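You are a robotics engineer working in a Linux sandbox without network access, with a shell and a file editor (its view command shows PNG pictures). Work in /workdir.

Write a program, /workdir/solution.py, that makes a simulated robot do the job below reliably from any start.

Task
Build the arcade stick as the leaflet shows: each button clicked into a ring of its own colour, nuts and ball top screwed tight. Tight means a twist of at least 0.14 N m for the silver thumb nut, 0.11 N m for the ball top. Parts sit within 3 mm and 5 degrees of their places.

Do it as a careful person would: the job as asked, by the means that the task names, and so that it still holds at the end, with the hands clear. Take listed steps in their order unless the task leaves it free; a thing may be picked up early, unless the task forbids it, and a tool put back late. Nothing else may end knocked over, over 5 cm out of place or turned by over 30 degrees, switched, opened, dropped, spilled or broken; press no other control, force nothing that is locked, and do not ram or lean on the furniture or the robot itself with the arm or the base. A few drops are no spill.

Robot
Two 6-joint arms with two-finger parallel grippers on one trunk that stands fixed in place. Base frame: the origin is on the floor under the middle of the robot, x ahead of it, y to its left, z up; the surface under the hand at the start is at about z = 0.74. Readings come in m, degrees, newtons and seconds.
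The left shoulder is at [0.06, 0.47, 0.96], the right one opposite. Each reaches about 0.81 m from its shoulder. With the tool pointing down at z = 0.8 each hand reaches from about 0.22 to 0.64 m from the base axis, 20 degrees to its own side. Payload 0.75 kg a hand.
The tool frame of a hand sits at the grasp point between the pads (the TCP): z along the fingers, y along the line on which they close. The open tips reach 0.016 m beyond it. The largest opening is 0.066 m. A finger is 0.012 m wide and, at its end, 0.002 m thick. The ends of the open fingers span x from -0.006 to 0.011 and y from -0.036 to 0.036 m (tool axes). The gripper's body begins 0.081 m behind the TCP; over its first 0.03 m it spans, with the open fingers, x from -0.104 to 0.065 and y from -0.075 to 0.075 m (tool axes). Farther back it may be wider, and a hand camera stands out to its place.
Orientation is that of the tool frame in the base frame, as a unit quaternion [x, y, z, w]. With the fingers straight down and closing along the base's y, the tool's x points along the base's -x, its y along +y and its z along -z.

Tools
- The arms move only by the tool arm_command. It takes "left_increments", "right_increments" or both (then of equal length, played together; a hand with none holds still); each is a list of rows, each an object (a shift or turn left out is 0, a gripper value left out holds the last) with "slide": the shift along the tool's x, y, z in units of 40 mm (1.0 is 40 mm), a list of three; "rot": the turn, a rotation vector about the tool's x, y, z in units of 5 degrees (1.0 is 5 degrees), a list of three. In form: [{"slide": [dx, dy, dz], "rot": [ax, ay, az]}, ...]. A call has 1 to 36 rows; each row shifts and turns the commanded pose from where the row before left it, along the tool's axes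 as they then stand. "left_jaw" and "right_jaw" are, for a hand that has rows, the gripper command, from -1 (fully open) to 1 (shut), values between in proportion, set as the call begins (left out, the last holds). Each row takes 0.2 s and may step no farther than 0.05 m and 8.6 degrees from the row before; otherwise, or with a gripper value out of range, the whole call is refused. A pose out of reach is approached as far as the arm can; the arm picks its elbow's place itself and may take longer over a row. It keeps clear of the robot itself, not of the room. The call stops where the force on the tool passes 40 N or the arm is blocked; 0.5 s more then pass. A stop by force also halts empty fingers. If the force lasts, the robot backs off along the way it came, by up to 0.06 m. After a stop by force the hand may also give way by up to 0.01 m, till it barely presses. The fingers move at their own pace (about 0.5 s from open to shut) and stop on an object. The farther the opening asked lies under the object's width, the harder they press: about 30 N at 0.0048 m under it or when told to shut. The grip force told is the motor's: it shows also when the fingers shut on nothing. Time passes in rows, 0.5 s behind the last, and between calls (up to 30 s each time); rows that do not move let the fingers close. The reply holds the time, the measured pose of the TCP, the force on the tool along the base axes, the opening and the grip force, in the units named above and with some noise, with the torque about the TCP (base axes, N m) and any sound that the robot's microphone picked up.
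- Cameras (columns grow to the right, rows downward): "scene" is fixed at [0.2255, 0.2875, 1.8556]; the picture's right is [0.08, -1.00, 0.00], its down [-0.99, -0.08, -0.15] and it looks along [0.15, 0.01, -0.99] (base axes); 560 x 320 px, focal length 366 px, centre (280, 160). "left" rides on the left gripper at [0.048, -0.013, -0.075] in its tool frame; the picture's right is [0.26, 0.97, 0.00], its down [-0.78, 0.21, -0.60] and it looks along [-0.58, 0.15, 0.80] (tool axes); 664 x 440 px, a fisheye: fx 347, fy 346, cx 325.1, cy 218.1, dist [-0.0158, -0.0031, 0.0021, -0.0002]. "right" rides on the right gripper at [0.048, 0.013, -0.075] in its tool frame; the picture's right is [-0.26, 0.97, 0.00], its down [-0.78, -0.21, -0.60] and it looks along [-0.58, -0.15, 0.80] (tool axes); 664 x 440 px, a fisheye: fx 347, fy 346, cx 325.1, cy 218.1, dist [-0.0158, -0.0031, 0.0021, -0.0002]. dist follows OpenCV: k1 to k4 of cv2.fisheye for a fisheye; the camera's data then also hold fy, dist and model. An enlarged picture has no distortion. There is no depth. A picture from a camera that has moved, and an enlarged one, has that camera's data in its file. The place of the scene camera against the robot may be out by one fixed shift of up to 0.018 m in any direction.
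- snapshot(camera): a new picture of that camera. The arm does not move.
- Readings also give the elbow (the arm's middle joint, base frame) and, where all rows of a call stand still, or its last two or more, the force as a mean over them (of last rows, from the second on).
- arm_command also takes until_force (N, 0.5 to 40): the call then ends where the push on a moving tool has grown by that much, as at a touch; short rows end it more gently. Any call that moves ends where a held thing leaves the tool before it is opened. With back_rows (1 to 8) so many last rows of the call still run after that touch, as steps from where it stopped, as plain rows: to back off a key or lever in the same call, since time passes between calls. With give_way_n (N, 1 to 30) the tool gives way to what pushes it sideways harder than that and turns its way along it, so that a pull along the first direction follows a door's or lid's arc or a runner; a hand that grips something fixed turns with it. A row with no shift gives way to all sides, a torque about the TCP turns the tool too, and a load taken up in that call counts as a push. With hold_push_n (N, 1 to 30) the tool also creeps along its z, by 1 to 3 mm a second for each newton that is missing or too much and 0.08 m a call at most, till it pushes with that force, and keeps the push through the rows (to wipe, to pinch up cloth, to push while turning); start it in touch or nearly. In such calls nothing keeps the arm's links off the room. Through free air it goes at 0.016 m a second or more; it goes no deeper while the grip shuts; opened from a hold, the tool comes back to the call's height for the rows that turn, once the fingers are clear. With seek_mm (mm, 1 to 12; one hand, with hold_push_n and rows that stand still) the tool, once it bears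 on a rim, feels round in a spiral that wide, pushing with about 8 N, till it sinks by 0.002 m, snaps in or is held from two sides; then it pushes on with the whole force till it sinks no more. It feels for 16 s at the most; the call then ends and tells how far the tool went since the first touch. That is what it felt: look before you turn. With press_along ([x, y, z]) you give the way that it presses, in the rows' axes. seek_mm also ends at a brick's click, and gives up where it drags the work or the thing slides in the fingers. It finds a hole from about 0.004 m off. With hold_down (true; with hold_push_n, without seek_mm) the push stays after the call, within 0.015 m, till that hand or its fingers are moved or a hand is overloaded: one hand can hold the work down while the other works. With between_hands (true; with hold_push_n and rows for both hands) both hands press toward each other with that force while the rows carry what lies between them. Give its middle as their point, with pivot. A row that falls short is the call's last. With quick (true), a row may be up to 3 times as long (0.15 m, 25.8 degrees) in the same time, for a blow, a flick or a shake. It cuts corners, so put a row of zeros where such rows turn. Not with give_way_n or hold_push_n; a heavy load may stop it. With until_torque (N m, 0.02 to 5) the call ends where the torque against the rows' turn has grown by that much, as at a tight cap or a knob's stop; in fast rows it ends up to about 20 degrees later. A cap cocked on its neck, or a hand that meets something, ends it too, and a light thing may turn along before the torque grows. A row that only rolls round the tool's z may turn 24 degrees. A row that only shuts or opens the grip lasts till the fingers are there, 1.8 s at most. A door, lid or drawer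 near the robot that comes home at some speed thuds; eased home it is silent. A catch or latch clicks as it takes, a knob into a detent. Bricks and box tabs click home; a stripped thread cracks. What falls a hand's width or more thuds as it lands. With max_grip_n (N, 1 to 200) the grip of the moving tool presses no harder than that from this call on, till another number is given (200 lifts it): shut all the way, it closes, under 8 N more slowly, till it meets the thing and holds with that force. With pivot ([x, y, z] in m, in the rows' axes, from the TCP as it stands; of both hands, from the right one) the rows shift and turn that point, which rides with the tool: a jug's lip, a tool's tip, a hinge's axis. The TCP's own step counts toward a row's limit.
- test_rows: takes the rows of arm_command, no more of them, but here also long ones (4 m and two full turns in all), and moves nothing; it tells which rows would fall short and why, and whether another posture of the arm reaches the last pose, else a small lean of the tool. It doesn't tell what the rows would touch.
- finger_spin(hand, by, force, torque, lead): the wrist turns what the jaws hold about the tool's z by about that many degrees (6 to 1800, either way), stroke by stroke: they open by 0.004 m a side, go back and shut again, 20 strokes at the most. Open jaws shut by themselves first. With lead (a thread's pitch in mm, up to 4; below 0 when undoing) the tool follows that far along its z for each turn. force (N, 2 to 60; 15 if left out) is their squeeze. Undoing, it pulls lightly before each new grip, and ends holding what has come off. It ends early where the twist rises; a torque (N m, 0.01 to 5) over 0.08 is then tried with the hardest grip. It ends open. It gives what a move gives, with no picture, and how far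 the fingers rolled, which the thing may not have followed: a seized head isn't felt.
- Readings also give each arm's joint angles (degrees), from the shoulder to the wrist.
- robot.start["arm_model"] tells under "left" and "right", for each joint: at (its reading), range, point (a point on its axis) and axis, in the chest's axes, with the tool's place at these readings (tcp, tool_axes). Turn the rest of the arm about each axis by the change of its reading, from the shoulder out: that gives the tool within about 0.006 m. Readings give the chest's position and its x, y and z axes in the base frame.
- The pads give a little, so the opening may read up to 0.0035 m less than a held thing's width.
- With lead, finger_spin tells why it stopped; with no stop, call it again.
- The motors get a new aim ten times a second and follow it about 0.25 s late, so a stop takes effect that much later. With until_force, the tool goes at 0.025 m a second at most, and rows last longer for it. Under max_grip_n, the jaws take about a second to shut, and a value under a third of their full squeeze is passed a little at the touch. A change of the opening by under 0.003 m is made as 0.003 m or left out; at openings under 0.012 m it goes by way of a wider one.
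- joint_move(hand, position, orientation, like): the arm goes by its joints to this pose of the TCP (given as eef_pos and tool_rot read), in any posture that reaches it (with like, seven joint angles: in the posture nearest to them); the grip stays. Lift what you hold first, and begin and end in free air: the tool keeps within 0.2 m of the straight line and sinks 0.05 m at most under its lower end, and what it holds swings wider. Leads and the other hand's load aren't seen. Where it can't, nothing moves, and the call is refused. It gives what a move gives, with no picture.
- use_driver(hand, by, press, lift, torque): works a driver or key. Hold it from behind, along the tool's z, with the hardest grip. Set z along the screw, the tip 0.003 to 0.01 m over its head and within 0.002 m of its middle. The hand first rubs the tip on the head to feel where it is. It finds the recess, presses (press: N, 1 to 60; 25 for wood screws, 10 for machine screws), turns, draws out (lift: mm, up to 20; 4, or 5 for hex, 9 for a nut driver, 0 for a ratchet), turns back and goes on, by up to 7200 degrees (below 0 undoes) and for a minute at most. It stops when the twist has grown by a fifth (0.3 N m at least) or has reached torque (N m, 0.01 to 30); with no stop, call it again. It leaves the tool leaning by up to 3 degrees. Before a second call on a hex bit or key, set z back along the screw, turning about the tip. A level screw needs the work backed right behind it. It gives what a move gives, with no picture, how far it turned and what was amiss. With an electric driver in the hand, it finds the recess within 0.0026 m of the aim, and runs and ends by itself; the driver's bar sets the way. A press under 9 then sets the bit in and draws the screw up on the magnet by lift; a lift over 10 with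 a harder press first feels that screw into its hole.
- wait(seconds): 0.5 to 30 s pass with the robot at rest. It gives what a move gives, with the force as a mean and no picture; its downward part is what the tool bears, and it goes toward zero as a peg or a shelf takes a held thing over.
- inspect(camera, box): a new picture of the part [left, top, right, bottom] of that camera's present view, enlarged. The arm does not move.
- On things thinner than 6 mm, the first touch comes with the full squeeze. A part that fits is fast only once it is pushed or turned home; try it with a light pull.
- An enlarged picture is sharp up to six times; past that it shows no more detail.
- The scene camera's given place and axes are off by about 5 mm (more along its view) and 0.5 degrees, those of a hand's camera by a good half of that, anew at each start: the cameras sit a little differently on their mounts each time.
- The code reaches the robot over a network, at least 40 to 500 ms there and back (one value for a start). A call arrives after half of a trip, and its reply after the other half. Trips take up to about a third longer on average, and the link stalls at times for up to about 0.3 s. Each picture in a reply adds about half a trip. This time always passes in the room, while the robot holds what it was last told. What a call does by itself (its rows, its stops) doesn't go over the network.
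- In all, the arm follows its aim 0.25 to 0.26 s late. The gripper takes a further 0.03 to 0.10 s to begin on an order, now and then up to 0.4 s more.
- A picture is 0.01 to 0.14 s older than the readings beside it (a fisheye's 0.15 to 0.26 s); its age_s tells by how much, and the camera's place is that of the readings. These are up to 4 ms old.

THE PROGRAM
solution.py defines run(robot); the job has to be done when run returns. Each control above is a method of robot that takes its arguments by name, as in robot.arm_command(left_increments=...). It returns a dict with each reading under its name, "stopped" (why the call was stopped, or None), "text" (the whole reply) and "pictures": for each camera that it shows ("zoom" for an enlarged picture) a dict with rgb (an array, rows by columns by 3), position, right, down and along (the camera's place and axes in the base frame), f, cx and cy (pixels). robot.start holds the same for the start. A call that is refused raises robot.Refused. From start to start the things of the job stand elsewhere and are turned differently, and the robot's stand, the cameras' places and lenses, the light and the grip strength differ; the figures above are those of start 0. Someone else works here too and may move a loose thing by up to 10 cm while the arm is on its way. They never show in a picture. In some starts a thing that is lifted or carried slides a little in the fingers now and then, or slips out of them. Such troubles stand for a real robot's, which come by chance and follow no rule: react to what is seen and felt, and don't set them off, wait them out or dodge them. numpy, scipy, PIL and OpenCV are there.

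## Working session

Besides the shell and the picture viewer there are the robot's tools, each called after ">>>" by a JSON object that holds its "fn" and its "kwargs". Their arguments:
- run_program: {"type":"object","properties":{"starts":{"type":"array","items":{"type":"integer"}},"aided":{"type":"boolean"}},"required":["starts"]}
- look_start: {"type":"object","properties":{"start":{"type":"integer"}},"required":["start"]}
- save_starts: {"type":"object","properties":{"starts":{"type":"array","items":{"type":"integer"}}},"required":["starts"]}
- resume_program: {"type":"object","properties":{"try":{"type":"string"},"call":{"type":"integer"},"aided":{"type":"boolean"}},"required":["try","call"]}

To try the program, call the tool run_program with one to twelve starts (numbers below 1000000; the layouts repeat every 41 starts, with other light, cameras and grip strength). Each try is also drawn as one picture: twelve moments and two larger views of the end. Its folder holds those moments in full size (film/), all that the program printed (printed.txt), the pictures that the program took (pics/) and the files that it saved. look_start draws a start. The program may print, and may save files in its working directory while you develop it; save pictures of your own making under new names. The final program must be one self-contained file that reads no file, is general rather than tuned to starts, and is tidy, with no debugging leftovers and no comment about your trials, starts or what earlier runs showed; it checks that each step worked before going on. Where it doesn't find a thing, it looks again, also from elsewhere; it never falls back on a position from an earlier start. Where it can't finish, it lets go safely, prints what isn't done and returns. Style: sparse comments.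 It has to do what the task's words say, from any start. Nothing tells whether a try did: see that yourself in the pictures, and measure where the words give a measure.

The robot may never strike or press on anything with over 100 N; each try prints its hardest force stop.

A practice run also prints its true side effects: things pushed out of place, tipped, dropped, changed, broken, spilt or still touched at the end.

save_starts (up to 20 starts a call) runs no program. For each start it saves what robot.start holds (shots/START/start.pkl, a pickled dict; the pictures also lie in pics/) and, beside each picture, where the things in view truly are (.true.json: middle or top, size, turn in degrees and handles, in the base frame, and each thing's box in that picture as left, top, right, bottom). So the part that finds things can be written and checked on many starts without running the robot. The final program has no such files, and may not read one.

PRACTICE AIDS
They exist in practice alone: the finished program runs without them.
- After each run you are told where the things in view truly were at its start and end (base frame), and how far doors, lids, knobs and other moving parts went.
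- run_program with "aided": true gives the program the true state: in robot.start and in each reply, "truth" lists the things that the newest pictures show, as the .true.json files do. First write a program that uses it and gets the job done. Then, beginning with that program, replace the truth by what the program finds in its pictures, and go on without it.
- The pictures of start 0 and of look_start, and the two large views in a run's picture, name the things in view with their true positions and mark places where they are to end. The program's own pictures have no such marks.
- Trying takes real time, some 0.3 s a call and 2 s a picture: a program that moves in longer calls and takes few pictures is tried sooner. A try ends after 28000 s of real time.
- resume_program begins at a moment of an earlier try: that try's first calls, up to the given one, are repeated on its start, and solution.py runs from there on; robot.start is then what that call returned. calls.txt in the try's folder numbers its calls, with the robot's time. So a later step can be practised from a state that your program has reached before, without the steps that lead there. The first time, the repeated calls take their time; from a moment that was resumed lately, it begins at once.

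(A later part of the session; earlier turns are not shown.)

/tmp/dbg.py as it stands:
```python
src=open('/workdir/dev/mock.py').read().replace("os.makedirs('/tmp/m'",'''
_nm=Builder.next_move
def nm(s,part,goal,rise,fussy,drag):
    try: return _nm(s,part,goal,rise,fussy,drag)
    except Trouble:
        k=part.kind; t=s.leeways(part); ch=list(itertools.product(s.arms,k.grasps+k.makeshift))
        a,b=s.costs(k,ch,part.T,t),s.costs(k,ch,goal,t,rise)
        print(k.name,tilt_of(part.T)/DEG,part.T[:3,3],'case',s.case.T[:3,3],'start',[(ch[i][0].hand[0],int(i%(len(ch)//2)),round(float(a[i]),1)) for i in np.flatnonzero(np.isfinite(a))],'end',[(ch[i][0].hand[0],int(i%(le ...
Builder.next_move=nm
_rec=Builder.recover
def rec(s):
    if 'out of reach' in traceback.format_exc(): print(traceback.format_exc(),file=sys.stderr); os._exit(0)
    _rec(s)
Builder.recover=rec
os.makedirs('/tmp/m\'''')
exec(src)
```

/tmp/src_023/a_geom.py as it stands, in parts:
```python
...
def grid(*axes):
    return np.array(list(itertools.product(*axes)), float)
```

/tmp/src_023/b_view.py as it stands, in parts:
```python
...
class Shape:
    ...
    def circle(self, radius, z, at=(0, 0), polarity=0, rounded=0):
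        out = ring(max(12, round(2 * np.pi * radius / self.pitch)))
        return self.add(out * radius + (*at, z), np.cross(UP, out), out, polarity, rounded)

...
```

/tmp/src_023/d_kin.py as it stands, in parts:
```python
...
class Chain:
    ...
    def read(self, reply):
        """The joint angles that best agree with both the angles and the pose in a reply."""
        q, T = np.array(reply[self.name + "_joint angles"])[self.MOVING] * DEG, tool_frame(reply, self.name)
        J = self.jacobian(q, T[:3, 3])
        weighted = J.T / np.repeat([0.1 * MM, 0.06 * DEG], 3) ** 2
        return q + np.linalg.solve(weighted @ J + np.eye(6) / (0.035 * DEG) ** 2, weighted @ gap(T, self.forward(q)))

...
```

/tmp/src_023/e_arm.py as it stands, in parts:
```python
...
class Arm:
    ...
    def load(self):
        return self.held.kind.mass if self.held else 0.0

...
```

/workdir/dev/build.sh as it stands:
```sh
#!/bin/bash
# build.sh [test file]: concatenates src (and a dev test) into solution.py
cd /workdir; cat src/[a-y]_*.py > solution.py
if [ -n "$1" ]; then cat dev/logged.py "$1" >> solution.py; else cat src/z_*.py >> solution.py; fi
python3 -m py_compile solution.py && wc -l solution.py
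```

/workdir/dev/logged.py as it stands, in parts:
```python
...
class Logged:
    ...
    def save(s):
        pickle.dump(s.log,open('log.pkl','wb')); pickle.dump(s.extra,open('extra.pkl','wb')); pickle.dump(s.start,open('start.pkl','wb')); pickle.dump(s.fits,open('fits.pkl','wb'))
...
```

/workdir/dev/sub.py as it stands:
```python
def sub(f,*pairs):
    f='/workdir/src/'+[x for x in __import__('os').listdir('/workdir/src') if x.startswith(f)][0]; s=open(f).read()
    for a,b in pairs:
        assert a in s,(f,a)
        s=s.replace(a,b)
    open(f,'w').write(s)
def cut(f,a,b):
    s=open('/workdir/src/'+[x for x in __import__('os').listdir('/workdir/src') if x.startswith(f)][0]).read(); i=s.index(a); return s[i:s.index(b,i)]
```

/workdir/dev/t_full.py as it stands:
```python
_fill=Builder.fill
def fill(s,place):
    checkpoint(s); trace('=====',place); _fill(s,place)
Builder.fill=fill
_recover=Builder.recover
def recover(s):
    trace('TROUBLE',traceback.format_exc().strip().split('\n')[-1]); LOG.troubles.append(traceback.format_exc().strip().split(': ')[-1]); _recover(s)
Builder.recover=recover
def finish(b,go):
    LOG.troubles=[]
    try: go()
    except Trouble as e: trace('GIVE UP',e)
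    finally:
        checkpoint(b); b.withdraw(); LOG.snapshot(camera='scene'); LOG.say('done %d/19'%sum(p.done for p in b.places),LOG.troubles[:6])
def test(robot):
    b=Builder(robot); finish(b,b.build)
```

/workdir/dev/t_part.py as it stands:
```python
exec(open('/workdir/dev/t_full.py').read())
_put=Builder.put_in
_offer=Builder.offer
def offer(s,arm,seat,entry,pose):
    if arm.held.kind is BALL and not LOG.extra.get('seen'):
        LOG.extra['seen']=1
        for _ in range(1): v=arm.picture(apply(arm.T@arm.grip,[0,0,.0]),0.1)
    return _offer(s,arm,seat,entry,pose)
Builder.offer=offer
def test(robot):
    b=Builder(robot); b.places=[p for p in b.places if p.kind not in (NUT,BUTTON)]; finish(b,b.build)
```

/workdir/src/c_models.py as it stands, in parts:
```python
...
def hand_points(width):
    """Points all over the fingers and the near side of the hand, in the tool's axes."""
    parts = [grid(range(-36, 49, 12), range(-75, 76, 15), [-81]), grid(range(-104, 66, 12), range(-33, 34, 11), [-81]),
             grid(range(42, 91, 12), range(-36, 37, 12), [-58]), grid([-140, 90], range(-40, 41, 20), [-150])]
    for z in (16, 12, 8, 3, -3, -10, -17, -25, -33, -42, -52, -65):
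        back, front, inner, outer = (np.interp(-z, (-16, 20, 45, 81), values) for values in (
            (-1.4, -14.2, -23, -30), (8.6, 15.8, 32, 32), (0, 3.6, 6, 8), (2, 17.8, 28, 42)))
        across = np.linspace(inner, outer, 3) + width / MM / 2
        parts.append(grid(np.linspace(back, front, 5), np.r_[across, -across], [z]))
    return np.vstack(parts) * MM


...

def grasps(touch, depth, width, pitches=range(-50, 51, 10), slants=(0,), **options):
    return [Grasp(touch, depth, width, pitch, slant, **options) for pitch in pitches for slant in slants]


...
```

>>> {"fn": "run_program", "kwargs": {"starts": [0], "aided": true}}

```text
start 0: the program ran to its end; ended at 11 s after 7 calls; force stops 0; side effects: none; picture: runs/024_start0/film.png
truly, at the start (base frame, m): steel weight middle [0.564, 0.295, 0.756], turned 81.0 degrees; encoder board middle [0.602, 0.475, 0.755], turned 154.0 degrees; lever unit middle [0.562, 0.71, 0.794], turned -85.0 degrees; button panel middle [0.405, 0.628, 0.772], turned -90.0 degrees; dust washer middle [0.57, 0.128, 0.761], turned 90.0 degrees; shaft sleeve middle [0.319, 0.005, 0.762], turned 149.0 degrees; silver thumb nut middle [0.452, 0.157, 0.755], turned -133.0 degrees; silver thumb nut middle [0.485, 0.073, 0.755], turned 90.0 degrees; silver thumb nut middle [0.526, -0.052, 0.755], turned 16.0 degrees; silver thumb nut middle [0.309, -0.088, 0.755], turned 110.0 degrees; red arcade button middle [0.332, 0.071, 0.763], turned 156.0 degrees; red arcade button middle [0.517, 0.024, 0.763], turned -63.0 degrees; yellow arcade button middle [0.318, 0.143, 0.763], turned -155.0 degrees; yellow arcade button middle [0.434, -0.078, 0.763], turned 44.0 degrees; green arcade button middle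 [0.522, -0.101, 0.763], turned -94.0 degrees; green arcade button middle [0.298, 0.25, 0.763], turned -123.0 degrees
truly, at the end (base frame, m): steel weight middle [0.564, 0.295, 0.756], turned 81.0 degrees; encoder board middle [0.602, 0.475, 0.755], turned 154.0 degrees; lever unit middle [0.562, 0.71, 0.794], turned -85.0 degrees; button panel middle [0.405, 0.628, 0.772], turned -90.0 degrees; dust washer middle [0.57, 0.128, 0.761], turned 90.0 degrees; shaft sleeve middle [0.319, 0.005, 0.762], turned 149.0 degrees; silver thumb nut middle [0.452, 0.157, 0.755], turned -133.0 degrees; silver thumb nut middle [0.485, 0.073, 0.755], turned 90.0 degrees; silver thumb nut middle [0.526, -0.052, 0.755], turned 16.0 degrees; silver thumb nut middle [0.309, -0.088, 0.755], turned 110.0 degrees; red arcade button middle [0.332, 0.071, 0.763], turned 156.0 degrees; red arcade button middle [0.517, 0.024, 0.763], turned -63.0 degrees; yellow arcade button middle [0.318, 0.143, 0.763], turned -155.0 degrees; yellow arcade button middle [0.434, -0.078, 0.763], turned 44.0 degrees; green arcade button middle [0.522, -0.101, 0.763], turned -94.0 degrees; green arcade button middle [0.298, 0.25, 0.763], turned -123.0 degrees
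real 9 s, sim 11 s
```

```bash
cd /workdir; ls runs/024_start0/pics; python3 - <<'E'
from PIL import Image; import glob,pickle,numpy as np,cv2
f=sorted(glob.glob('runs/024_start0/pics/*zoom*.png')); ex=pickle.load(open('runs/024_start0/extra.pkl','rb'))
ims=[]
for k,x in enumerate(f):
    im=np.array(Image.open(x).convert('RGB')); im=(255*(im/255.)**.5).astype('u1')
    for u in ex[k]['uv']: cv2.circle(im,tuple(int(a) for a in u),1,(255,0,0),-1)
    ims.append(im)
Image.fromarray(np.hstack(ims)).save('pics/v.png'); print(ims[0].shape)
E
```

```text
000_left.json
000_left.png
000_right.json
000_right.png
000_scene.json
000_scene.png
005_zoom.json
005_zoom.png
008_zoom.json
008_zoom.png
(664, 664, 3)
```

View /workdir/pics/v.png

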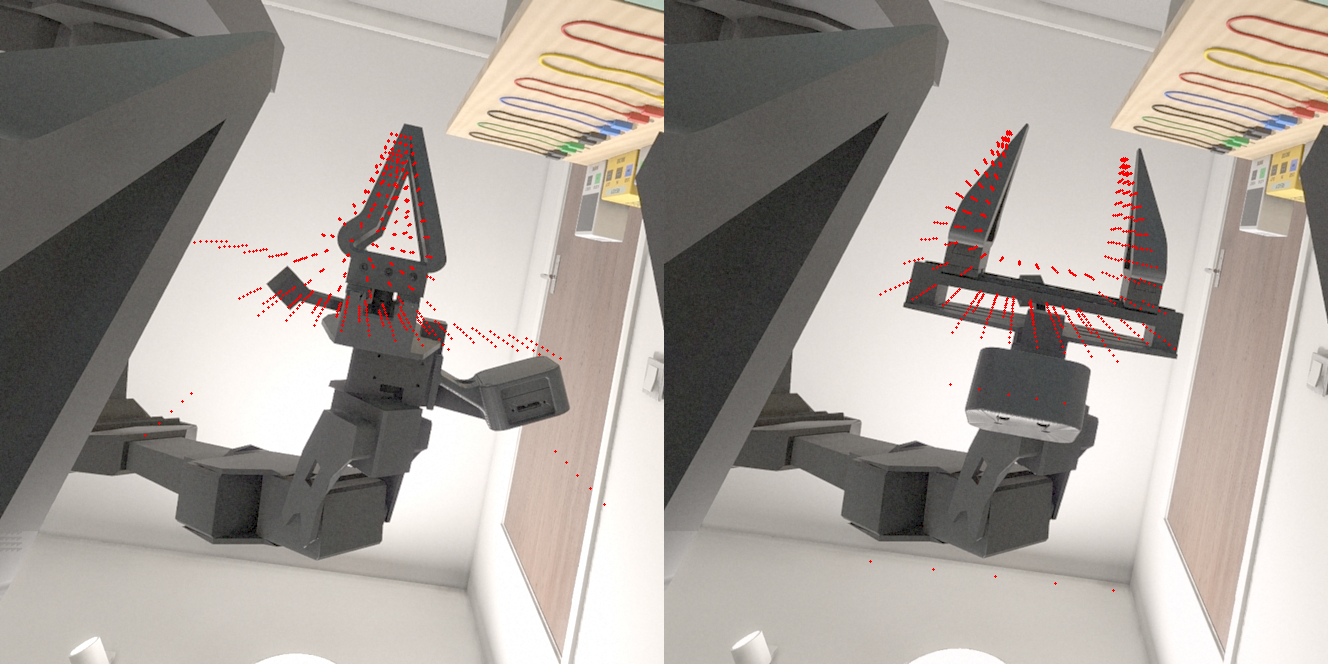

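```bash
cd /workdir; python3 - <<'E'
exec(open('/workdir/dev/sub.py').read())
sub('c_',(cut('c_','    parts = [grid(range(-36, 49','    for z in (16, 12'),'''    parts = [grid(range(-36, 37, 12), range(-75, 76, 15), [-81]), grid(range(-104, 66, 12), range(-33, 34, 11), [-81]),
             grid((40, 50, 60), range(-30, 31, 10), [-64]), grid([-115, 60], range(-30, 31, 15), [-120]),
             grid(range(-50, 51, 20), range(-40, 41, 20), [-160, -215])]
'''),('pitches=range(-50, 51, 10)','pitches=range(-55, 56, 11)'))
sub('c_',('pitches=range(-55, 56, 11)','pitches=(-57, *range(-50, 51, 10), 57)'))
E
dev/build.sh dev/t_full.py; (timeout 400 python3 /tmp/dbg.py 18 2>&1 | tail -30 | cut -c1-170; grep "route\|drag" /tmp/m18/log.txt | grep -v "button\|nut" | cut -c1-150) &  (timeout 400 python3 /tmp/dbg.py 1 2>&1 | tail -30 | cut -c1-170; grep "route\|drag" /tmp/m1/log.txt | grep -v "nut" | cut -c1-150); wait
```

```text
2216 solution.py
done 19/19 []
real 80 s, sim 1294 s
  37   41s route board left [  0. -20.   0.] [0.67  0.472 0.747] [0.524 0.238 0.757] 4.572
  60   68s route drag [ -6. -15.   1.] [0.     0.     0.0109] [0.609 0.252 0.747] 15.5
  66   75s drag 22 [0.611 0.252 0.772] [0.6   0.46  0.772] 0.6099 0.5398
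  67   80s dragged [ 0.1  0.  -0.   0.  -0.   0. ] 0.033
  71   85s route weight left [0. 0. 0.] [0.599 0.459 0.749] [0.458 0.238 0.753] 2.084
  97  112s route lever unit left [0. 0. 0.] [0.581 0.563 0.746] [0.49  0.356 0.753] 0.1107
 121  137s route panel left [  0.   0. -40.] [0.455 0.578 0.769] [0.49  0.278 0.799] 0.03312
 876 1021s route washer left [  0. -30.   0.] [0.62  0.078 0.758] [0.49  0.356 0.809] 5.731
 897 1043s route sleeve right [0. 0. 0.] [ 0.502 -0.103  0.746] [0.311 0.003 0.739] relay 49 3.228
 914 1067s route sleeve left [0. 0. 0.] [0.311 0.003 0.739] [0.49  0.356 0.806] 3.048e-08
 936 1093s route ball top left [  0. -57.   0.] [0.649 0.037 0.747] [0.431 0.04  0.747] relay 49 13.66
 952 1117s route ball top left [0. 0. 0.] [0.431 0.04  0.747] [0.49  0.356 0.841] 1.127e-06
done 19/19 []
real 94 s, sim 1199 s
  37   42s route board left [0. 0. 0.] [0.608 0.397 0.749] [0.471 0.288 0.759] 0.06552
  60   69s route drag [0. 0. 0.] [0.   0.   0.01] [0.585 0.215 0.749] 2.874
  66   77s drag 33 [0.587 0.217 0.773] [0.556 0.524 0.773] 0.5967 0.5
  67   84s dragged [-0. -0. -0. -0.  0. -0.] 0.033
  71   89s route weight left [0. 0. 0.] [0.555 0.522 0.751] [0.404 0.287 0.755] 1.129
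  93  114s route lever unit left [0. 0. 0.] [0.547 0.693 0.748] [0.436 0.405 0.755] 0.149
 117  139s route panel left [  0.   0. -40.] [0.401 0.627 0.771] [0.436 0.327 0.801] 0.06234
 599  700s route button left [0. 0. 0.] [0.432 0.08  0.749] [0.451 0.343 0.793] 4.584e-07
 625  728s route button left [0. 0. 0.] [ 0.334 -0.051  0.749] [0.409 0.343 0.793] 1.43
 651  756s route button left [  0. -10.   0.] [0.461 0.023 0.749] [0.461 0.306 0.793] 1.668
 677  785s route button right [  0. -60.   0.] [ 0.344 -0.156  0.755] [0.339 0.005 0.749] relay 105 9.643
 694  808s route button left [0. 0. 0.] [ 0.335 -0.002  0.749] [0.419 0.305 0.793] 0.0005529
 721  839s route button left [  0. -40.   0.] [0.586 0.013 0.749] [0.462 0.268 0.793] 6.718
 747  869s route button left [ 0. 40.  0.] [0.264 0.055 0.755] [0.42  0.267 0.793] 8.087
 773  897s route button left [0. 0. 0.] [0.456 0.145 0.749] [0.456 0.229 0.793] 0.0123
 799  923s route button left [0. 0. 0.] [0.395 0.007 0.749] [0.414 0.229 0.793] 0.1645
 825  951s route washer left [  0. -10.   0.] [0.566 0.127 0.76 ] [0.436 0.405 0.811] 1.855
 846  973s route sleeve left [  0. -20.   0.] [0.559 0.056 0.748] [0.436 0.405 0.808] 3.707
 867  996s route ball top right [0. 0. 0.] [ 0.47  -0.095  0.749] [0.347 0.005 0.749] relay 49 3
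 884 1019s route ball top left [0. 0. 0.] [0.347 0.005 0.749] [0.436 0.405 0.843] 5.598e-06
```

```bash
cd /workdir; dev/build.sh dev/t_part.py
```

```text
2211 solution.py
```

>>> {"fn": "run_program", "kwargs": {"starts": [3,6,8,12,13,17,18,5], "aided": true}}

```text
start 3: the program ran to its end; ended at 600 s after 408 calls; force stops 0; side effects: none; picture: runs/025_start3/film.png
truly, at the start (base frame, m): steel weight middle [0.604, 0.117, 0.756], turned 125.0 degrees; lever unit middle [0.578, 0.511, 0.794], turned 67.0 degrees; button panel middle [0.405, 0.378, 0.772], turned -90.0 degrees; dust washer middle [0.57, -0.122, 0.761], turned 90.0 degrees; shaft sleeve middle [0.516, -0.29, 0.762], turned 90.0 degrees; silver thumb nut middle [0.454, -0.12, 0.755], turned 86.0 degrees; silver thumb nut middle [0.544, -0.177, 0.755], turned 136.0 degrees; silver thumb nut middle [0.513, -0.24, 0.755], turned 173.0 degrees; silver thumb nut middle [0.488, -0.338, 0.755], turned 90.0 degrees; red arcade button middle [0.408, -0.139, 0.763], turned 67.0 degrees; red arcade button middle [0.478, -0.294, 0.763], turned 177.0 degrees; yellow arcade button middle [0.311, -0.084, 0.763], turned 108.0 degrees; yellow arcade button middle [0.415, -0.307, 0.763], turned 90.0 degrees; green arcade button middle [0.418, -0.21, 0.763], turned 77.0 degrees; green arcade button middle [0.304, 0.074, 0.763], turned 115.0 degrees; blue arcade button middle [0.579, -0.24, 0.763], turned -179.0 degrees
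truly, at the end (base frame, m): steel weight middle [0.398, 0.045, 0.765], turned 91.0 degrees; encoder board middle [0.466, 0.04, 0.765], turned 91.0 degrees; lever unit middle [0.43, 0.158, 0.8], turned 1.0 degrees; button panel middle [0.432, 0.079, 0.802], turned -89.0 degrees; dust washer middle [0.564, -0.119, 0.761], turned 91.0 degrees; shaft sleeve middle [0.512, -0.287, 0.762], turned 90.0 degrees; silver thumb nut middle [0.448, -0.118, 0.755], turned 87.0 degrees; silver thumb nut middle [0.538, -0.174, 0.755], turned 137.0 degrees; silver thumb nut middle [0.508, -0.237, 0.755], turned 174.0 degrees; silver thumb nut middle [0.484, -0.335, 0.755], turned 91.0 degrees; red arcade button middle [0.402, -0.137, 0.763], turned 68.0 degrees; red arcade button middle [0.474, -0.292, 0.763], turned 178.0 degrees; yellow arcade button middle [0.305, -0.083, 0.763], turned 108.0 degrees; yellow arcade button middle [0.411, -0.305, 0.763], turned 91.0 degrees; green arcade button middle [0.413, -0.208, 0.763], turned 77.0 degrees; green arcade button middle [0.296, 0.074, 0.763], turned 116.0 degrees
done 4/19 ['the weight did not go in', 'the washer cannot be brought to its place', 'the washer cannot be brought to its place', 'the washer cannot be brought to its place', 'the washer cannot be brought to its place', 'the washer cannot be brought to its place']
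real 982 s, sim 599 s

start 6: the program ran to its end; ended at 1011 s after 659 calls; force stops 0; side effects: none; picture: runs/025_start6/film.png
truly, at the start (base frame, m): steel weight middle [0.6, 0.098, 0.756], turned -65.0 degrees; encoder board middle [0.632, 0.435, 0.754], turned 96.0 degrees; lever unit middle [0.542, 0.585, 0.794], turned 96.0 degrees; button panel middle [0.405, 0.478, 0.772], turned -90.0 degrees; dust washer middle [0.57, -0.022, 0.761], turned 90.0 degrees; shaft sleeve middle [0.598, -0.109, 0.762], turned 146.0 degrees; silver thumb nut middle [0.303, -0.016, 0.755], turned -94.0 degrees; silver thumb nut middle [0.544, -0.07, 0.755], turned 154.0 degrees; silver thumb nut middle [0.558, -0.154, 0.755], turned 50.0 degrees; silver thumb nut middle [0.519, -0.235, 0.755], turned -155.0 degrees; red arcade button middle [0.415, -0.077, 0.763], turned 90.0 degrees; red arcade button middle [0.319, -0.137, 0.763], turned 43.0 degrees; yellow arcade button middle [0.273, 0.071, 0.756], turned -87.0 degrees; yellow arcade button middle [0.494, -0.093, 0.763], turned -88.0 degrees; green arcade button middle [0.462, -0.227, 0.763], turned -86.0 degrees; green arcade button middle [0.316, 0.163, 0.763], turned -82.0 degrees
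truly, at the end (base frame, m): 
done 7/19 ['the weight is not on its seat']
real 1879 s, sim 1010 s

start 8: the program ran to its end; ended at 825 s after 581 calls; force stops 0; side effects: none; picture: runs/025_start8/film.png
truly, at the start (base frame, m): steel weight middle [0.544, 0.086, 0.756], turned -141.0 degrees; encoder board middle [0.563, 0.386, 0.755], turned 17.0 degrees; lever unit middle [0.493, 0.458, 0.794], turned -93.0 degrees; button panel middle [0.355, 0.428, 0.772], turned -90.0 degrees; dust washer middle [0.52, -0.072, 0.761], turned 90.0 degrees; shaft sleeve middle [0.42, -0.144, 0.762], turned 164.0 degrees; silver thumb nut middle [0.408, -0.036, 0.755], turned 2.0 degrees; silver thumb nut middle [0.486, -0.12, 0.755], turned -45.0 degrees; silver thumb nut middle [0.541, -0.217, 0.755], turned -169.0 degrees; silver thumb nut middle [0.549, -0.141, 0.755], turned -27.0 degrees; red arcade button middle [0.349, -0.13, 0.763], turned -8.0 degrees; red arcade button middle [0.353, -0.182, 0.763], turned -13.0 degrees; yellow arcade button middle [0.272, 0.064, 0.763], turned 80.0 degrees; yellow arcade button middle [0.423, -0.229, 0.763], turned -157.0 degrees; green arcade button middle [0.284, -0.254, 0.763], turned -156.0 degrees; green arcade button middle [0.528, -0.34, 0.756], turned 39.0 degrees
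truly, at the end (base frame, m): steel weight middle [0.357, 0.098, 0.765], turned 89.0 degrees; encoder board middle [0.424, 0.088, 0.765], turned -90.0 degrees; lever unit middle [0.39, 0.207, 0.8], turned 90.0 degrees; button panel middle [0.39, 0.129, 0.802], turned -90.0 degrees; dust washer middle [0.39, 0.207, 0.805], turned 144.0 degrees; shaft sleeve middle [0.39, 0.207, 0.821], turned -173.0 degrees; silver thumb nut middle [0.408, -0.036, 0.755], turned 2.0 degrees; silver thumb nut middle [0.486, -0.12, 0.755], turned -45.0 degrees; silver thumb nut middle [0.541, -0.217, 0.755], turned -169.0 degrees; silver thumb nut middle [0.549, -0.141, 0.755], turned -27.0 degrees; red arcade button middle [0.349, -0.13, 0.763], turned -8.0 degrees; red arcade button middle [0.353, -0.182, 0.763], turned -13.0 degrees; yellow arcade button middle [0.272, 0.064, 0.763], turned 80.0 degrees; yellow arcade button middle [0.423, -0.229, 0.763], turned -157.0 degrees; green arcade button middle [0.284, -0.254, 0.763], turned -156.0 degrees; green arcade button middle [0.528, -0.34, 0.756], turned 39.0 degrees
done 7/19 ['the held thing left the tool; the commanded pose is now the measured one']
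real 1583 s, sim 824 s

start 12: the program ran to its end; ended at 1113 s after 671 calls; force stops 0; side effects: none; picture: runs/025_start12/film.png
truly, at the start (base frame, m): steel weight middle [0.595, 0.112, 0.756], turned -52.0 degrees; encoder board middle [0.587, 0.239, 0.755], turned 29.0 degrees; lever unit middle [0.578, 0.487, 0.794], turned 33.0 degrees; button panel middle [0.405, 0.378, 0.772], turned -90.0 degrees; dust washer middle [0.57, -0.122, 0.761], turned 90.0 degrees; shaft sleeve middle [0.596, -0.19, 0.762], turned 99.0 degrees; silver thumb nut middle [0.286, -0.203, 0.749], turned -8.0 degrees; silver thumb nut middle [0.434, -0.357, 0.755], turned -128.0 degrees; silver thumb nut middle [0.51, -0.221, 0.755], turned 52.0 degrees; silver thumb nut middle [0.512, -0.344, 0.755], turned 157.0 degrees; red arcade button middle [0.345, -0.242, 0.763], turned 90.0 degrees; yellow arcade button middle [0.335, -0.095, 0.763], turned -20.0 degrees; yellow arcade button middle [0.415, -0.307, 0.763], turned 90.0 degrees; green arcade button middle [0.364, -0.323, 0.763], turned 70.0 degrees; green arcade button middle [0.296, -0.335, 0.763], turned 93.0 degrees; blue arcade button middle [0.415, -0.242, 0.763], turned 90.0 degrees
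truly, at the end (base frame, m): steel weight middle [0.408, 0.038, 0.762], turned -90.0 degrees; encoder board middle [0.474, 0.038, 0.765], turned -90.0 degrees; lever unit middle [0.44, 0.156, 0.8], turned -91.0 degrees; button panel middle [0.441, 0.077, 0.802], turned -90.0 degrees; dust washer middle [0.441, 0.156, 0.805], turned -93.0 degrees; shaft sleeve middle [0.441, 0.156, 0.821], turned 104.0 degrees; silver thumb nut middle [0.286, -0.204, 0.749], turned -9.0 degrees; silver thumb nut middle [0.434, -0.357, 0.755], turned -128.0 degrees; silver thumb nut middle [0.512, -0.344, 0.755], turned 157.0 degrees; red arcade button middle [0.487, -0.125, 0.763], turned -41.0 degrees; red arcade button middle [0.345, -0.242, 0.763], turned 90.0 degrees; yellow arcade button middle [0.335, -0.095, 0.763], turned -20.0 degrees; yellow arcade button middle [0.415, -0.307, 0.763], turned 90.0 degrees; green arcade button middle [0.364, -0.323, 0.763], turned 70.0 degrees; green arcade button middle [0.296, -0.335, 0.763], turned 93.0 degrees; blue arcade button middle [0.345, -0.177, 0.763], turned 90.0 degrees
done 7/19 ['the washer could not be lined up']
real 1971 s, sim 1112 s

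start 13: the program ran to its end; ended at 350 s after 249 calls; force stops 0; side effects: none; picture: runs/025_start13/film.png
truly, at the start (base frame, m): steel weight middle [0.576, 0.131, 0.756], turned 98.0 degrees; encoder board middle [0.644, 0.289, 0.752], turned -92.0 degrees; lever unit middle [0.554, 0.418, 0.794], turned -40.0 degrees; button panel middle [0.405, 0.378, 0.772], turned -90.0 degrees; dust washer middle [0.57, -0.122, 0.761], turned 90.0 degrees; shaft sleeve middle [0.541, -0.341, 0.762], turned 158.0 degrees; silver thumb nut middle [0.281, -0.097, 0.75], turned 101.0 degrees; silver thumb nut middle [0.575, -0.167, 0.755], turned -177.0 degrees; silver thumb nut middle [0.461, -0.21, 0.755], turned -42.0 degrees; silver thumb nut middle [0.527, -0.197, 0.755], turned -20.0 degrees; red arcade button middle [0.489, -0.144, 0.763], turned -49.0 degrees; red arcade button middle [0.316, -0.315, 0.763], turned 91.0 degrees; yellow arcade button middle [0.316, 0.073, 0.763], turned -42.0 degrees; yellow arcade button middle [0.485, -0.32, 0.763], turned 45.0 degrees; green arcade button middle [0.397, -0.331, 0.763], turned 17.0 degrees; green arcade button middle [0.431, -0.1, 0.763], turned -16.0 degrees
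truly, at the end (base frame, m): steel weight middle [0.555, 0.177, 0.756], turned 98.0 degrees; encoder board middle [0.473, 0.038, 0.765], turned -90.0 degrees; lever unit middle [0.554, 0.418, 0.794], turned -40.0 degrees; button panel middle [0.405, 0.378, 0.771], turned -90.0 degrees; dust washer middle [0.57, -0.122, 0.761], turned 90.0 degrees; shaft sleeve middle [0.541, -0.341, 0.762], turned 158.0 degrees; silver thumb nut middle [0.281, -0.097, 0.75], turned 101.0 degrees; silver thumb nut middle [0.575, -0.167, 0.755], turned -177.0 degrees; silver thumb nut middle [0.461, -0.21, 0.755], turned -42.0 degrees; silver thumb nut middle [0.527, -0.197, 0.755], turned -20.0 degrees; red arcade button middle [0.489, -0.144, 0.763], turned -49.0 degrees; red arcade button middle [0.316, -0.315, 0.763], turned 91.0 degrees; yellow arcade button middle [0.316, 0.073, 0.763], turned -42.0 degrees; yellow arcade button middle [0.485, -0.32, 0.763], turned 45.0 degrees; green arcade button middle [0.397, -0.331, 0.763], turned 17.0 degrees; green arcade button middle [0.431, -0.1, 0.763], turned -16.0 degrees
done 1/19 ['the weight is not where it was', 'the weight cannot be brought to its place', 'the weight cannot be brought to its place', 'the weight cannot be brought to its place', 'the weight cannot be brought to its place', 'the weight cannot be brought to its place']
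real 643 s, sim 350 s

start 17: the program ran to its end; ended at 772 s after 529 calls; force stops 0; side effects: none; picture: runs/025_start17/film.png
truly, at the start (base frame, m): steel weight middle [0.599, 0.234, 0.756], turned -119.0 degrees; encoder board middle [0.588, 0.418, 0.755], turned -149.0 degrees; lever unit middle [0.554, 0.522, 0.794], turned -158.0 degrees; button panel middle [0.405, 0.578, 0.772], turned -90.0 degrees; dust washer middle [0.57, 0.078, 0.761], turned 90.0 degrees; shaft sleeve middle [0.597, -0.003, 0.762], turned 90.0 degrees; silver thumb nut middle [0.47, 0.1, 0.755], turned -121.0 degrees; silver thumb nut middle [0.439, 0.037, 0.755], turned -120.0 degrees; silver thumb nut middle [0.476, -0.026, 0.755], turned 116.0 degrees; silver thumb nut middle [0.312, 0.004, 0.755], turned 149.0 degrees; red arcade button middle [0.325, -0.159, 0.763], turned -178.0 degrees; red arcade button middle [0.345, -0.042, 0.763], turned 90.0 degrees; yellow arcade button middle [0.37, 0.098, 0.763], turned -130.0 degrees; yellow arcade button middle [0.409, -0.118, 0.763], turned -83.0 degrees; green arcade button middle [0.345, -0.107, 0.763], turned 90.0 degrees; green arcade button middle [0.311, 0.18, 0.763], turned 114.0 degrees
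truly, at the end (base frame, m): steel weight middle [0.408, 0.237, 0.762], turned 90.0 degrees; encoder board middle [0.475, 0.237, 0.765], turned 90.0 degrees; button panel middle [0.441, 0.278, 0.802], turned -90.0 degrees; dust washer middle [0.44, 0.356, 0.805], turned 115.0 degrees; shaft sleeve middle [0.441, 0.357, 0.821], turned 66.0 degrees; silver thumb nut middle [0.47, 0.1, 0.755], turned -121.0 degrees; silver thumb nut middle [0.439, 0.037, 0.755], turned -121.0 degrees; silver thumb nut middle [0.476, -0.026, 0.755], turned 115.0 degrees; silver thumb nut middle [0.312, 0.004, 0.755], turned 149.0 degrees; red arcade button middle [0.325, -0.159, 0.763], turned -178.0 degrees; red arcade button middle [0.345, -0.042, 0.763], turned 90.0 degrees; yellow arcade button middle [0.37, 0.098, 0.763], turned -130.0 degrees; yellow arcade button middle [0.409, -0.118, 0.763], turned -83.0 degrees; green arcade button middle [0.345, -0.107, 0.763], turned 90.0 degrees; green arcade button middle [0.311, 0.18, 0.763], turned 114.0 degrees; blue arcade button middle [0.409, -0.031, 0.763], turned 130.0 degrees
done 7/19 []
real 1506 s, sim 771 s

start 18: the program ran to its end; ended at 379 s after 226 calls; force stops 0; side effects: none; picture: runs/025_start18/film.png
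truly, at the start (base frame, m): steel weight middle [0.609, 0.252, 0.756], turned 96.0 degrees; encoder board middle [0.67, 0.472, 0.755], turned 111.0 degrees; lever unit middle [0.581, 0.563, 0.794], turned -169.0 degrees; button panel middle [0.455, 0.578, 0.772], turned -90.0 degrees; dust washer middle [0.62, 0.078, 0.761], turned 90.0 degrees; shaft sleeve middle [0.502, -0.103, 0.762], turned -175.0 degrees; silver thumb nut middle [0.579, -0.173, 0.75], turned -6.0 degrees; silver thumb nut middle [0.556, 0.071, 0.755], turned -146.0 degrees; silver thumb nut middle [0.458, -0.15, 0.755], turned 163.0 degrees; silver thumb nut middle [0.403, -0.125, 0.755], turned 96.0 degrees; red arcade button middle [0.465, 0.023, 0.763], turned 90.0 degrees; red arcade button middle [0.566, -0.045, 0.763], turned 100.0 degrees; yellow arcade button middle [0.395, 0.088, 0.763], turned 90.0 degrees; yellow arcade button middle [0.353, -0.028, 0.763], turned 112.0 degrees; green arcade button middle [0.352, -0.108, 0.763], turned 20.0 degrees; green arcade button middle [0.373, 0.141, 0.763], turned -90.0 degrees
truly, at the end (base frame, m): steel weight middle [0.609, 0.252, 0.756], turned 96.0 degrees; encoder board middle [0.524, 0.238, 0.765], turned 90.0 degrees; lever unit middle [0.581, 0.563, 0.794], turned -169.0 degrees; button panel middle [0.455, 0.578, 0.772], turned -90.0 degrees; dust washer middle [0.62, 0.078, 0.761], turned 90.0 degrees; shaft sleeve middle [0.502, -0.103, 0.762], turned -175.0 degrees; silver thumb nut middle [0.579, -0.173, 0.75], turned -6.0 degrees; silver thumb nut middle [0.556, 0.071, 0.755], turned -146.0 degrees; silver thumb nut middle [0.458, -0.15, 0.755], turned 163.0 degrees; silver thumb nut middle [0.403, -0.125, 0.755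], turned 96.0 degrees; red arcade button middle [0.465, 0.023, 0.763], turned 90.0 degrees; red arcade button middle [0.566, -0.045, 0.763], turned 100.0 degrees; yellow arcade button middle [0.395, 0.088, 0.763], turned 90.0 degrees; yellow arcade button middle [0.353, -0.028, 0.763], turned 112.0 degrees; green arcade button middle [0.352, -0.108, 0.763], turned 20.0 degrees; green arcade button middle [0.373, 0.141, 0.763], turned -90.0 degrees
done 1/19 ['the weight cannot be brought to its place', 'the weight cannot be brought to its place', 'the weight cannot be brought to its place', 'the weight cannot be brought to its place', 'the weight cannot be brought to its place', 'the weight cannot be brought to its place']
real 623 s, sim 379 s

start 5: the program ran to its end; ended at 718 s after 580 calls; force stops 0; side effects: none; picture: runs/025_start5/film.png
truly, at the start (base frame, m): steel weight middle [0.59, 0.359, 0.756], turned -176.0 degrees; encoder board middle [0.758, 0.527, 0.747], turned -70.0 degrees; lever unit middle [0.548, 0.532, 0.794], turned 65.0 degrees; button panel middle [0.405, 0.578, 0.772], turned -90.0 degrees; dust washer middle [0.57, 0.078, 0.761], turned 90.0 degrees; shaft sleeve middle [0.368, -0.091, 0.762], turned 37.0 degrees; silver thumb nut middle [0.32, 0.253, 0.755], turned 15.0 degrees; silver thumb nut middle [0.498, 0.018, 0.755], turned -80.0 degrees; silver thumb nut middle [0.448, -0.018, 0.755], turned 97.0 degrees; silver thumb nut middle [0.493, -0.038, 0.755], turned -104.0 degrees; red arcade button middle [0.415, 0.023, 0.763], turned 90.0 degrees; red arcade button middle [0.345, -0.042, 0.763], turned 90.0 degrees; yellow arcade button middle [0.298, 0.089, 0.763], turned -107.0 degrees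; yellow arcade button middle [0.561, 0.011, 0.763], turned -82.0 degrees; green arcade button middle [0.319, -0.103, 0.763], turned -144.0 degrees; green arcade button middle [0.476, 0.104, 0.763], turned -147.0 degrees
truly, at the end (base frame, m): steel weight middle [0.408, 0.24, 0.765], turned 90.0 degrees; encoder board middle [0.475, 0.238, 0.765], turned -90.0 degrees; lever unit middle [0.44, 0.356, 0.8], turned -1.0 degrees; button panel middle [0.441, 0.278, 0.802], turned -90.0 degrees; dust washer middle [0.44, 0.356, 0.805], turned 132.0 degrees; shaft sleeve middle [0.44, 0.357, 0.821], turned 107.0 degrees; silver thumb nut middle [0.32, 0.253, 0.755], turned 15.0 degrees; silver thumb nut middle [0.498, 0.018, 0.755], turned -80.0 degrees; silver thumb nut middle [0.448, -0.018, 0.755], turned 97.0 degrees; silver thumb nut middle [0.493, -0.038, 0.755], turned -104.0 degrees; red arcade button middle [0.415, 0.023, 0.763], turned 90.0 degrees; red arcade button middle [0.345, -0.042, 0.763], turned 90.0 degrees; yellow arcade button middle [0.298, 0.089, 0.763], turned -107.0 degrees; yellow arcade button middle [0.561, 0.011, 0.763], turned -82.0 degrees; green arcade button middle [0.319, -0.103, 0.763], turned -144.0 degrees; green arcade button middle [0.476, 0.104, 0.763], turned -147.0 degrees
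done 7/19 ['the sleeve is not where it was']
real 1398 s, sim 718 s
```

```bash
cd /workdir; for n in 3 5 8 12 17; do python3 - <<E
import pickle
L=pickle.load(open('runs/025_start$n/log.pkl','rb'))
last=None
for i,(name,k,r,p) in enumerate(L):
    for t in r.get('truth') or []:
        if 'weight' in t['name']: last=(i,t)
print($n,last[0],{k:v for k,v in last[1].items() if k in('centre','size','tilt','yaw')})
E
done; awk '/===== the weight/,/===== the lever/' runs/025_start8/log.txt | cut -c1-150 | head -70
```

```text
3 407 {'centre': [0.398, 0.045, 0.765], 'size': [0.11, 0.034, 0.016], 'yaw': 91.0, 'tilt': 3}
5 579 {'centre': [0.408, 0.24, 0.765], 'size': [0.11, 0.034, 0.016], 'yaw': 90.0, 'tilt': 3}
8 580 {'centre': [0.357, 0.098, 0.765], 'size': [0.11, 0.034, 0.016], 'yaw': 89.0, 'tilt': 3}
12 670 {'centre': [0.408, 0.038, 0.762], 'size': [0.11, 0.034, 0.016], 'yaw': -90.0, 'tilt': 0}
17 528 {'centre': [0.408, 0.237, 0.762], 'size': [0.11, 0.034, 0.016], 'yaw': 90.0, 'tilt': 0}
 103  184s ===== the weight at (-33, -40) mm in the case
 103  184s route drag [-12.   0.   0.] [0.     0.     0.0118] [0.544 0.084 0.746] 4.271
 105  190s measure weight 0.72/204 [ 1.2  0.5  1.6 -0.2  0.1 -0.1] pic105
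 111  198s grasp [ 0.1 -0.6  0.7 -0.5  0.3  0.3] opening 0.046 lift 1.3
 112  199s width 0.0353
 112  199s drag 27 [0.546 0.087 0.772] [0.543 0.347 0.772] 0.6188 0.5
 113  206s dragged [-1.  -6.7  2.7  0.  -0.1 -0.6] 0.0337
 117  212s route weight left [0. 0. 0.] [0.543 0.337 0.75 ] [0.359 0.085 0.753] 1.144
 119  213s measure weight 0.38/204 [ 2.9 -1.  -2.8  0.1 -0.1  0.7] pic119
 124  220s grasp [ 0.6 -0.5  0.1 -0.3 -0.3 -0.5] opening 0.046 lift 1.1
 125  221s width 0.0337
 127  223s grip weight 0.32/174 [ 0.   0.1 -1.8  0.6 -1.5 -1.4] pic127
 129  230s grip weight 0.47/163 [ 0.4  1.2 -1.9  1.4 -0.4 -0.1] pic129
 129  230s track left 0.74/177 [ 0.2  0.6  0.6 -0.  -0.1 -0. ] pic129
 131  233s grip weight 0.61/155 [ 0.2  2.4 -1.   1.6  0.1  0.6] pic131
 131  233s track left 0.49/152 [-0.3  0.1  0.   0.   0.1 -0. ] pic131
 133  235s grip weight 0.66/151 [-0.   2.6  0.1  0.4  0.   0.2] pic133
 133  235s track left 0.47/144 [ 0.1  0.   0.   0.   0.  -0. ] pic133
 136  239s tap [-0. -0.] [-0.2332  0.2053]
 136  239s    sink [ 0.9 -1.2 10.5 -0.9 -0.3  0. ] -1.4
 137  240s    sink [ 0.8  0.2  7.4 -0.5 -0.3 -0.1] 3.5
 138  241s    sink [ 0.2  1.5  3.6 -0.1 -0.1 -0.2] 5.5
 141  244s tap [ 0.3 -0.3] [-0.2052 -0.194 ]
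 141  244s    sink [ 1.  -1.7  9.9 -1.1 -0.4  0.2] -2.7
 142  245s    sink [ 1.4 -0.2  3.6 -0.7 -0.4 -0.1] 4.4
 143  246s    sink [ 0.5  0.4  1.4 -0.6 -0.2  0.2] 4.3
 144  248s    sink [ 0.6 -0.2  0.4 -0.2 -0.3  0.5] 3.4
 145  249s    sink [ 0.4 -1.3 -0.2 -0.3 -0.5  0.4] 9.6
 150  255s track left 0.53/294 [ 0.   0.3  0.4 -0.   0.1  0.2] pic150
 151  255s measure weight 0.75/166 [ 0.6  1.2 -0.4  3.6  0.5 -0.6] pic151
 151  255s checkpoint 151
 151  255s ===== the lever unit at (0, 78) mm in the case
```

```bash
cd /workdir; cat dev/show.py | head -40; python3 dev/show.py 025_start8 119 127 129 131 133 151 -c 3 -s 520 2>&1 | tail -2
```

```text
"""show.py RUN call[:tag] ... : pictures of a run with the fits drawn -> pics/v.png"""
import sys,pickle,glob,cv2,numpy as np,os,argparse
sys.path.insert(0,'/workdir/dev'); from mont import mont
a=argparse.ArgumentParser(); a.add_argument('run'); a.add_argument('calls',nargs='+'); a.add_argument('-c',type=int,default=3); a.add_argument('-s',type=int,default=520); a.add_argument('-n',action='store_true'); a=a.parse_args()
os.system('rm -f /workdir/pics/v.png'); ims=[]; run=a.run
for c in a.calls:
    if '/' in c: run,c=c.split('/')
    d=glob.glob('/workdir/runs/'+run)[0]; F=pickle.load(open(d+'/fits.pkl','rb')); c=int(c)
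    L=pickle.load(open(d+'/log.pkl','rb')); f=sorted((f for f in glob.glob(d+'/pics/*.png') if '/000_' not in f),key=lambda f:int(f.split('/')[-1].split('_')[0]))[sum(bool(x[3]) for x in L[:c])-1]; im=cv2.imread(f)[...,::-1]; im=(255*(im/255.)**.75).astype('u1'); im=cv2.resize(im,None,fx=2,fy=2,interpolation=cv2.INTER_CUBIC)
    for i,x in enumerate([x for x in F if x['call']==c and not a.n]):
        for u in x['uv']: cv2.circle(im,tuple(np.round(((u+.5)*2-.5)*16).astype(int)),28,[(255,0,255),(0,255,255),(255,255,0)][i%3],-1,cv2.LINE_AA,4)
    cv2.putText(im,str(c),(8,40),0,1.4,(255,255,0),3); ims.append(im)
mont(ims,'/workdir/pics/v.png',a.c,a.s)
```

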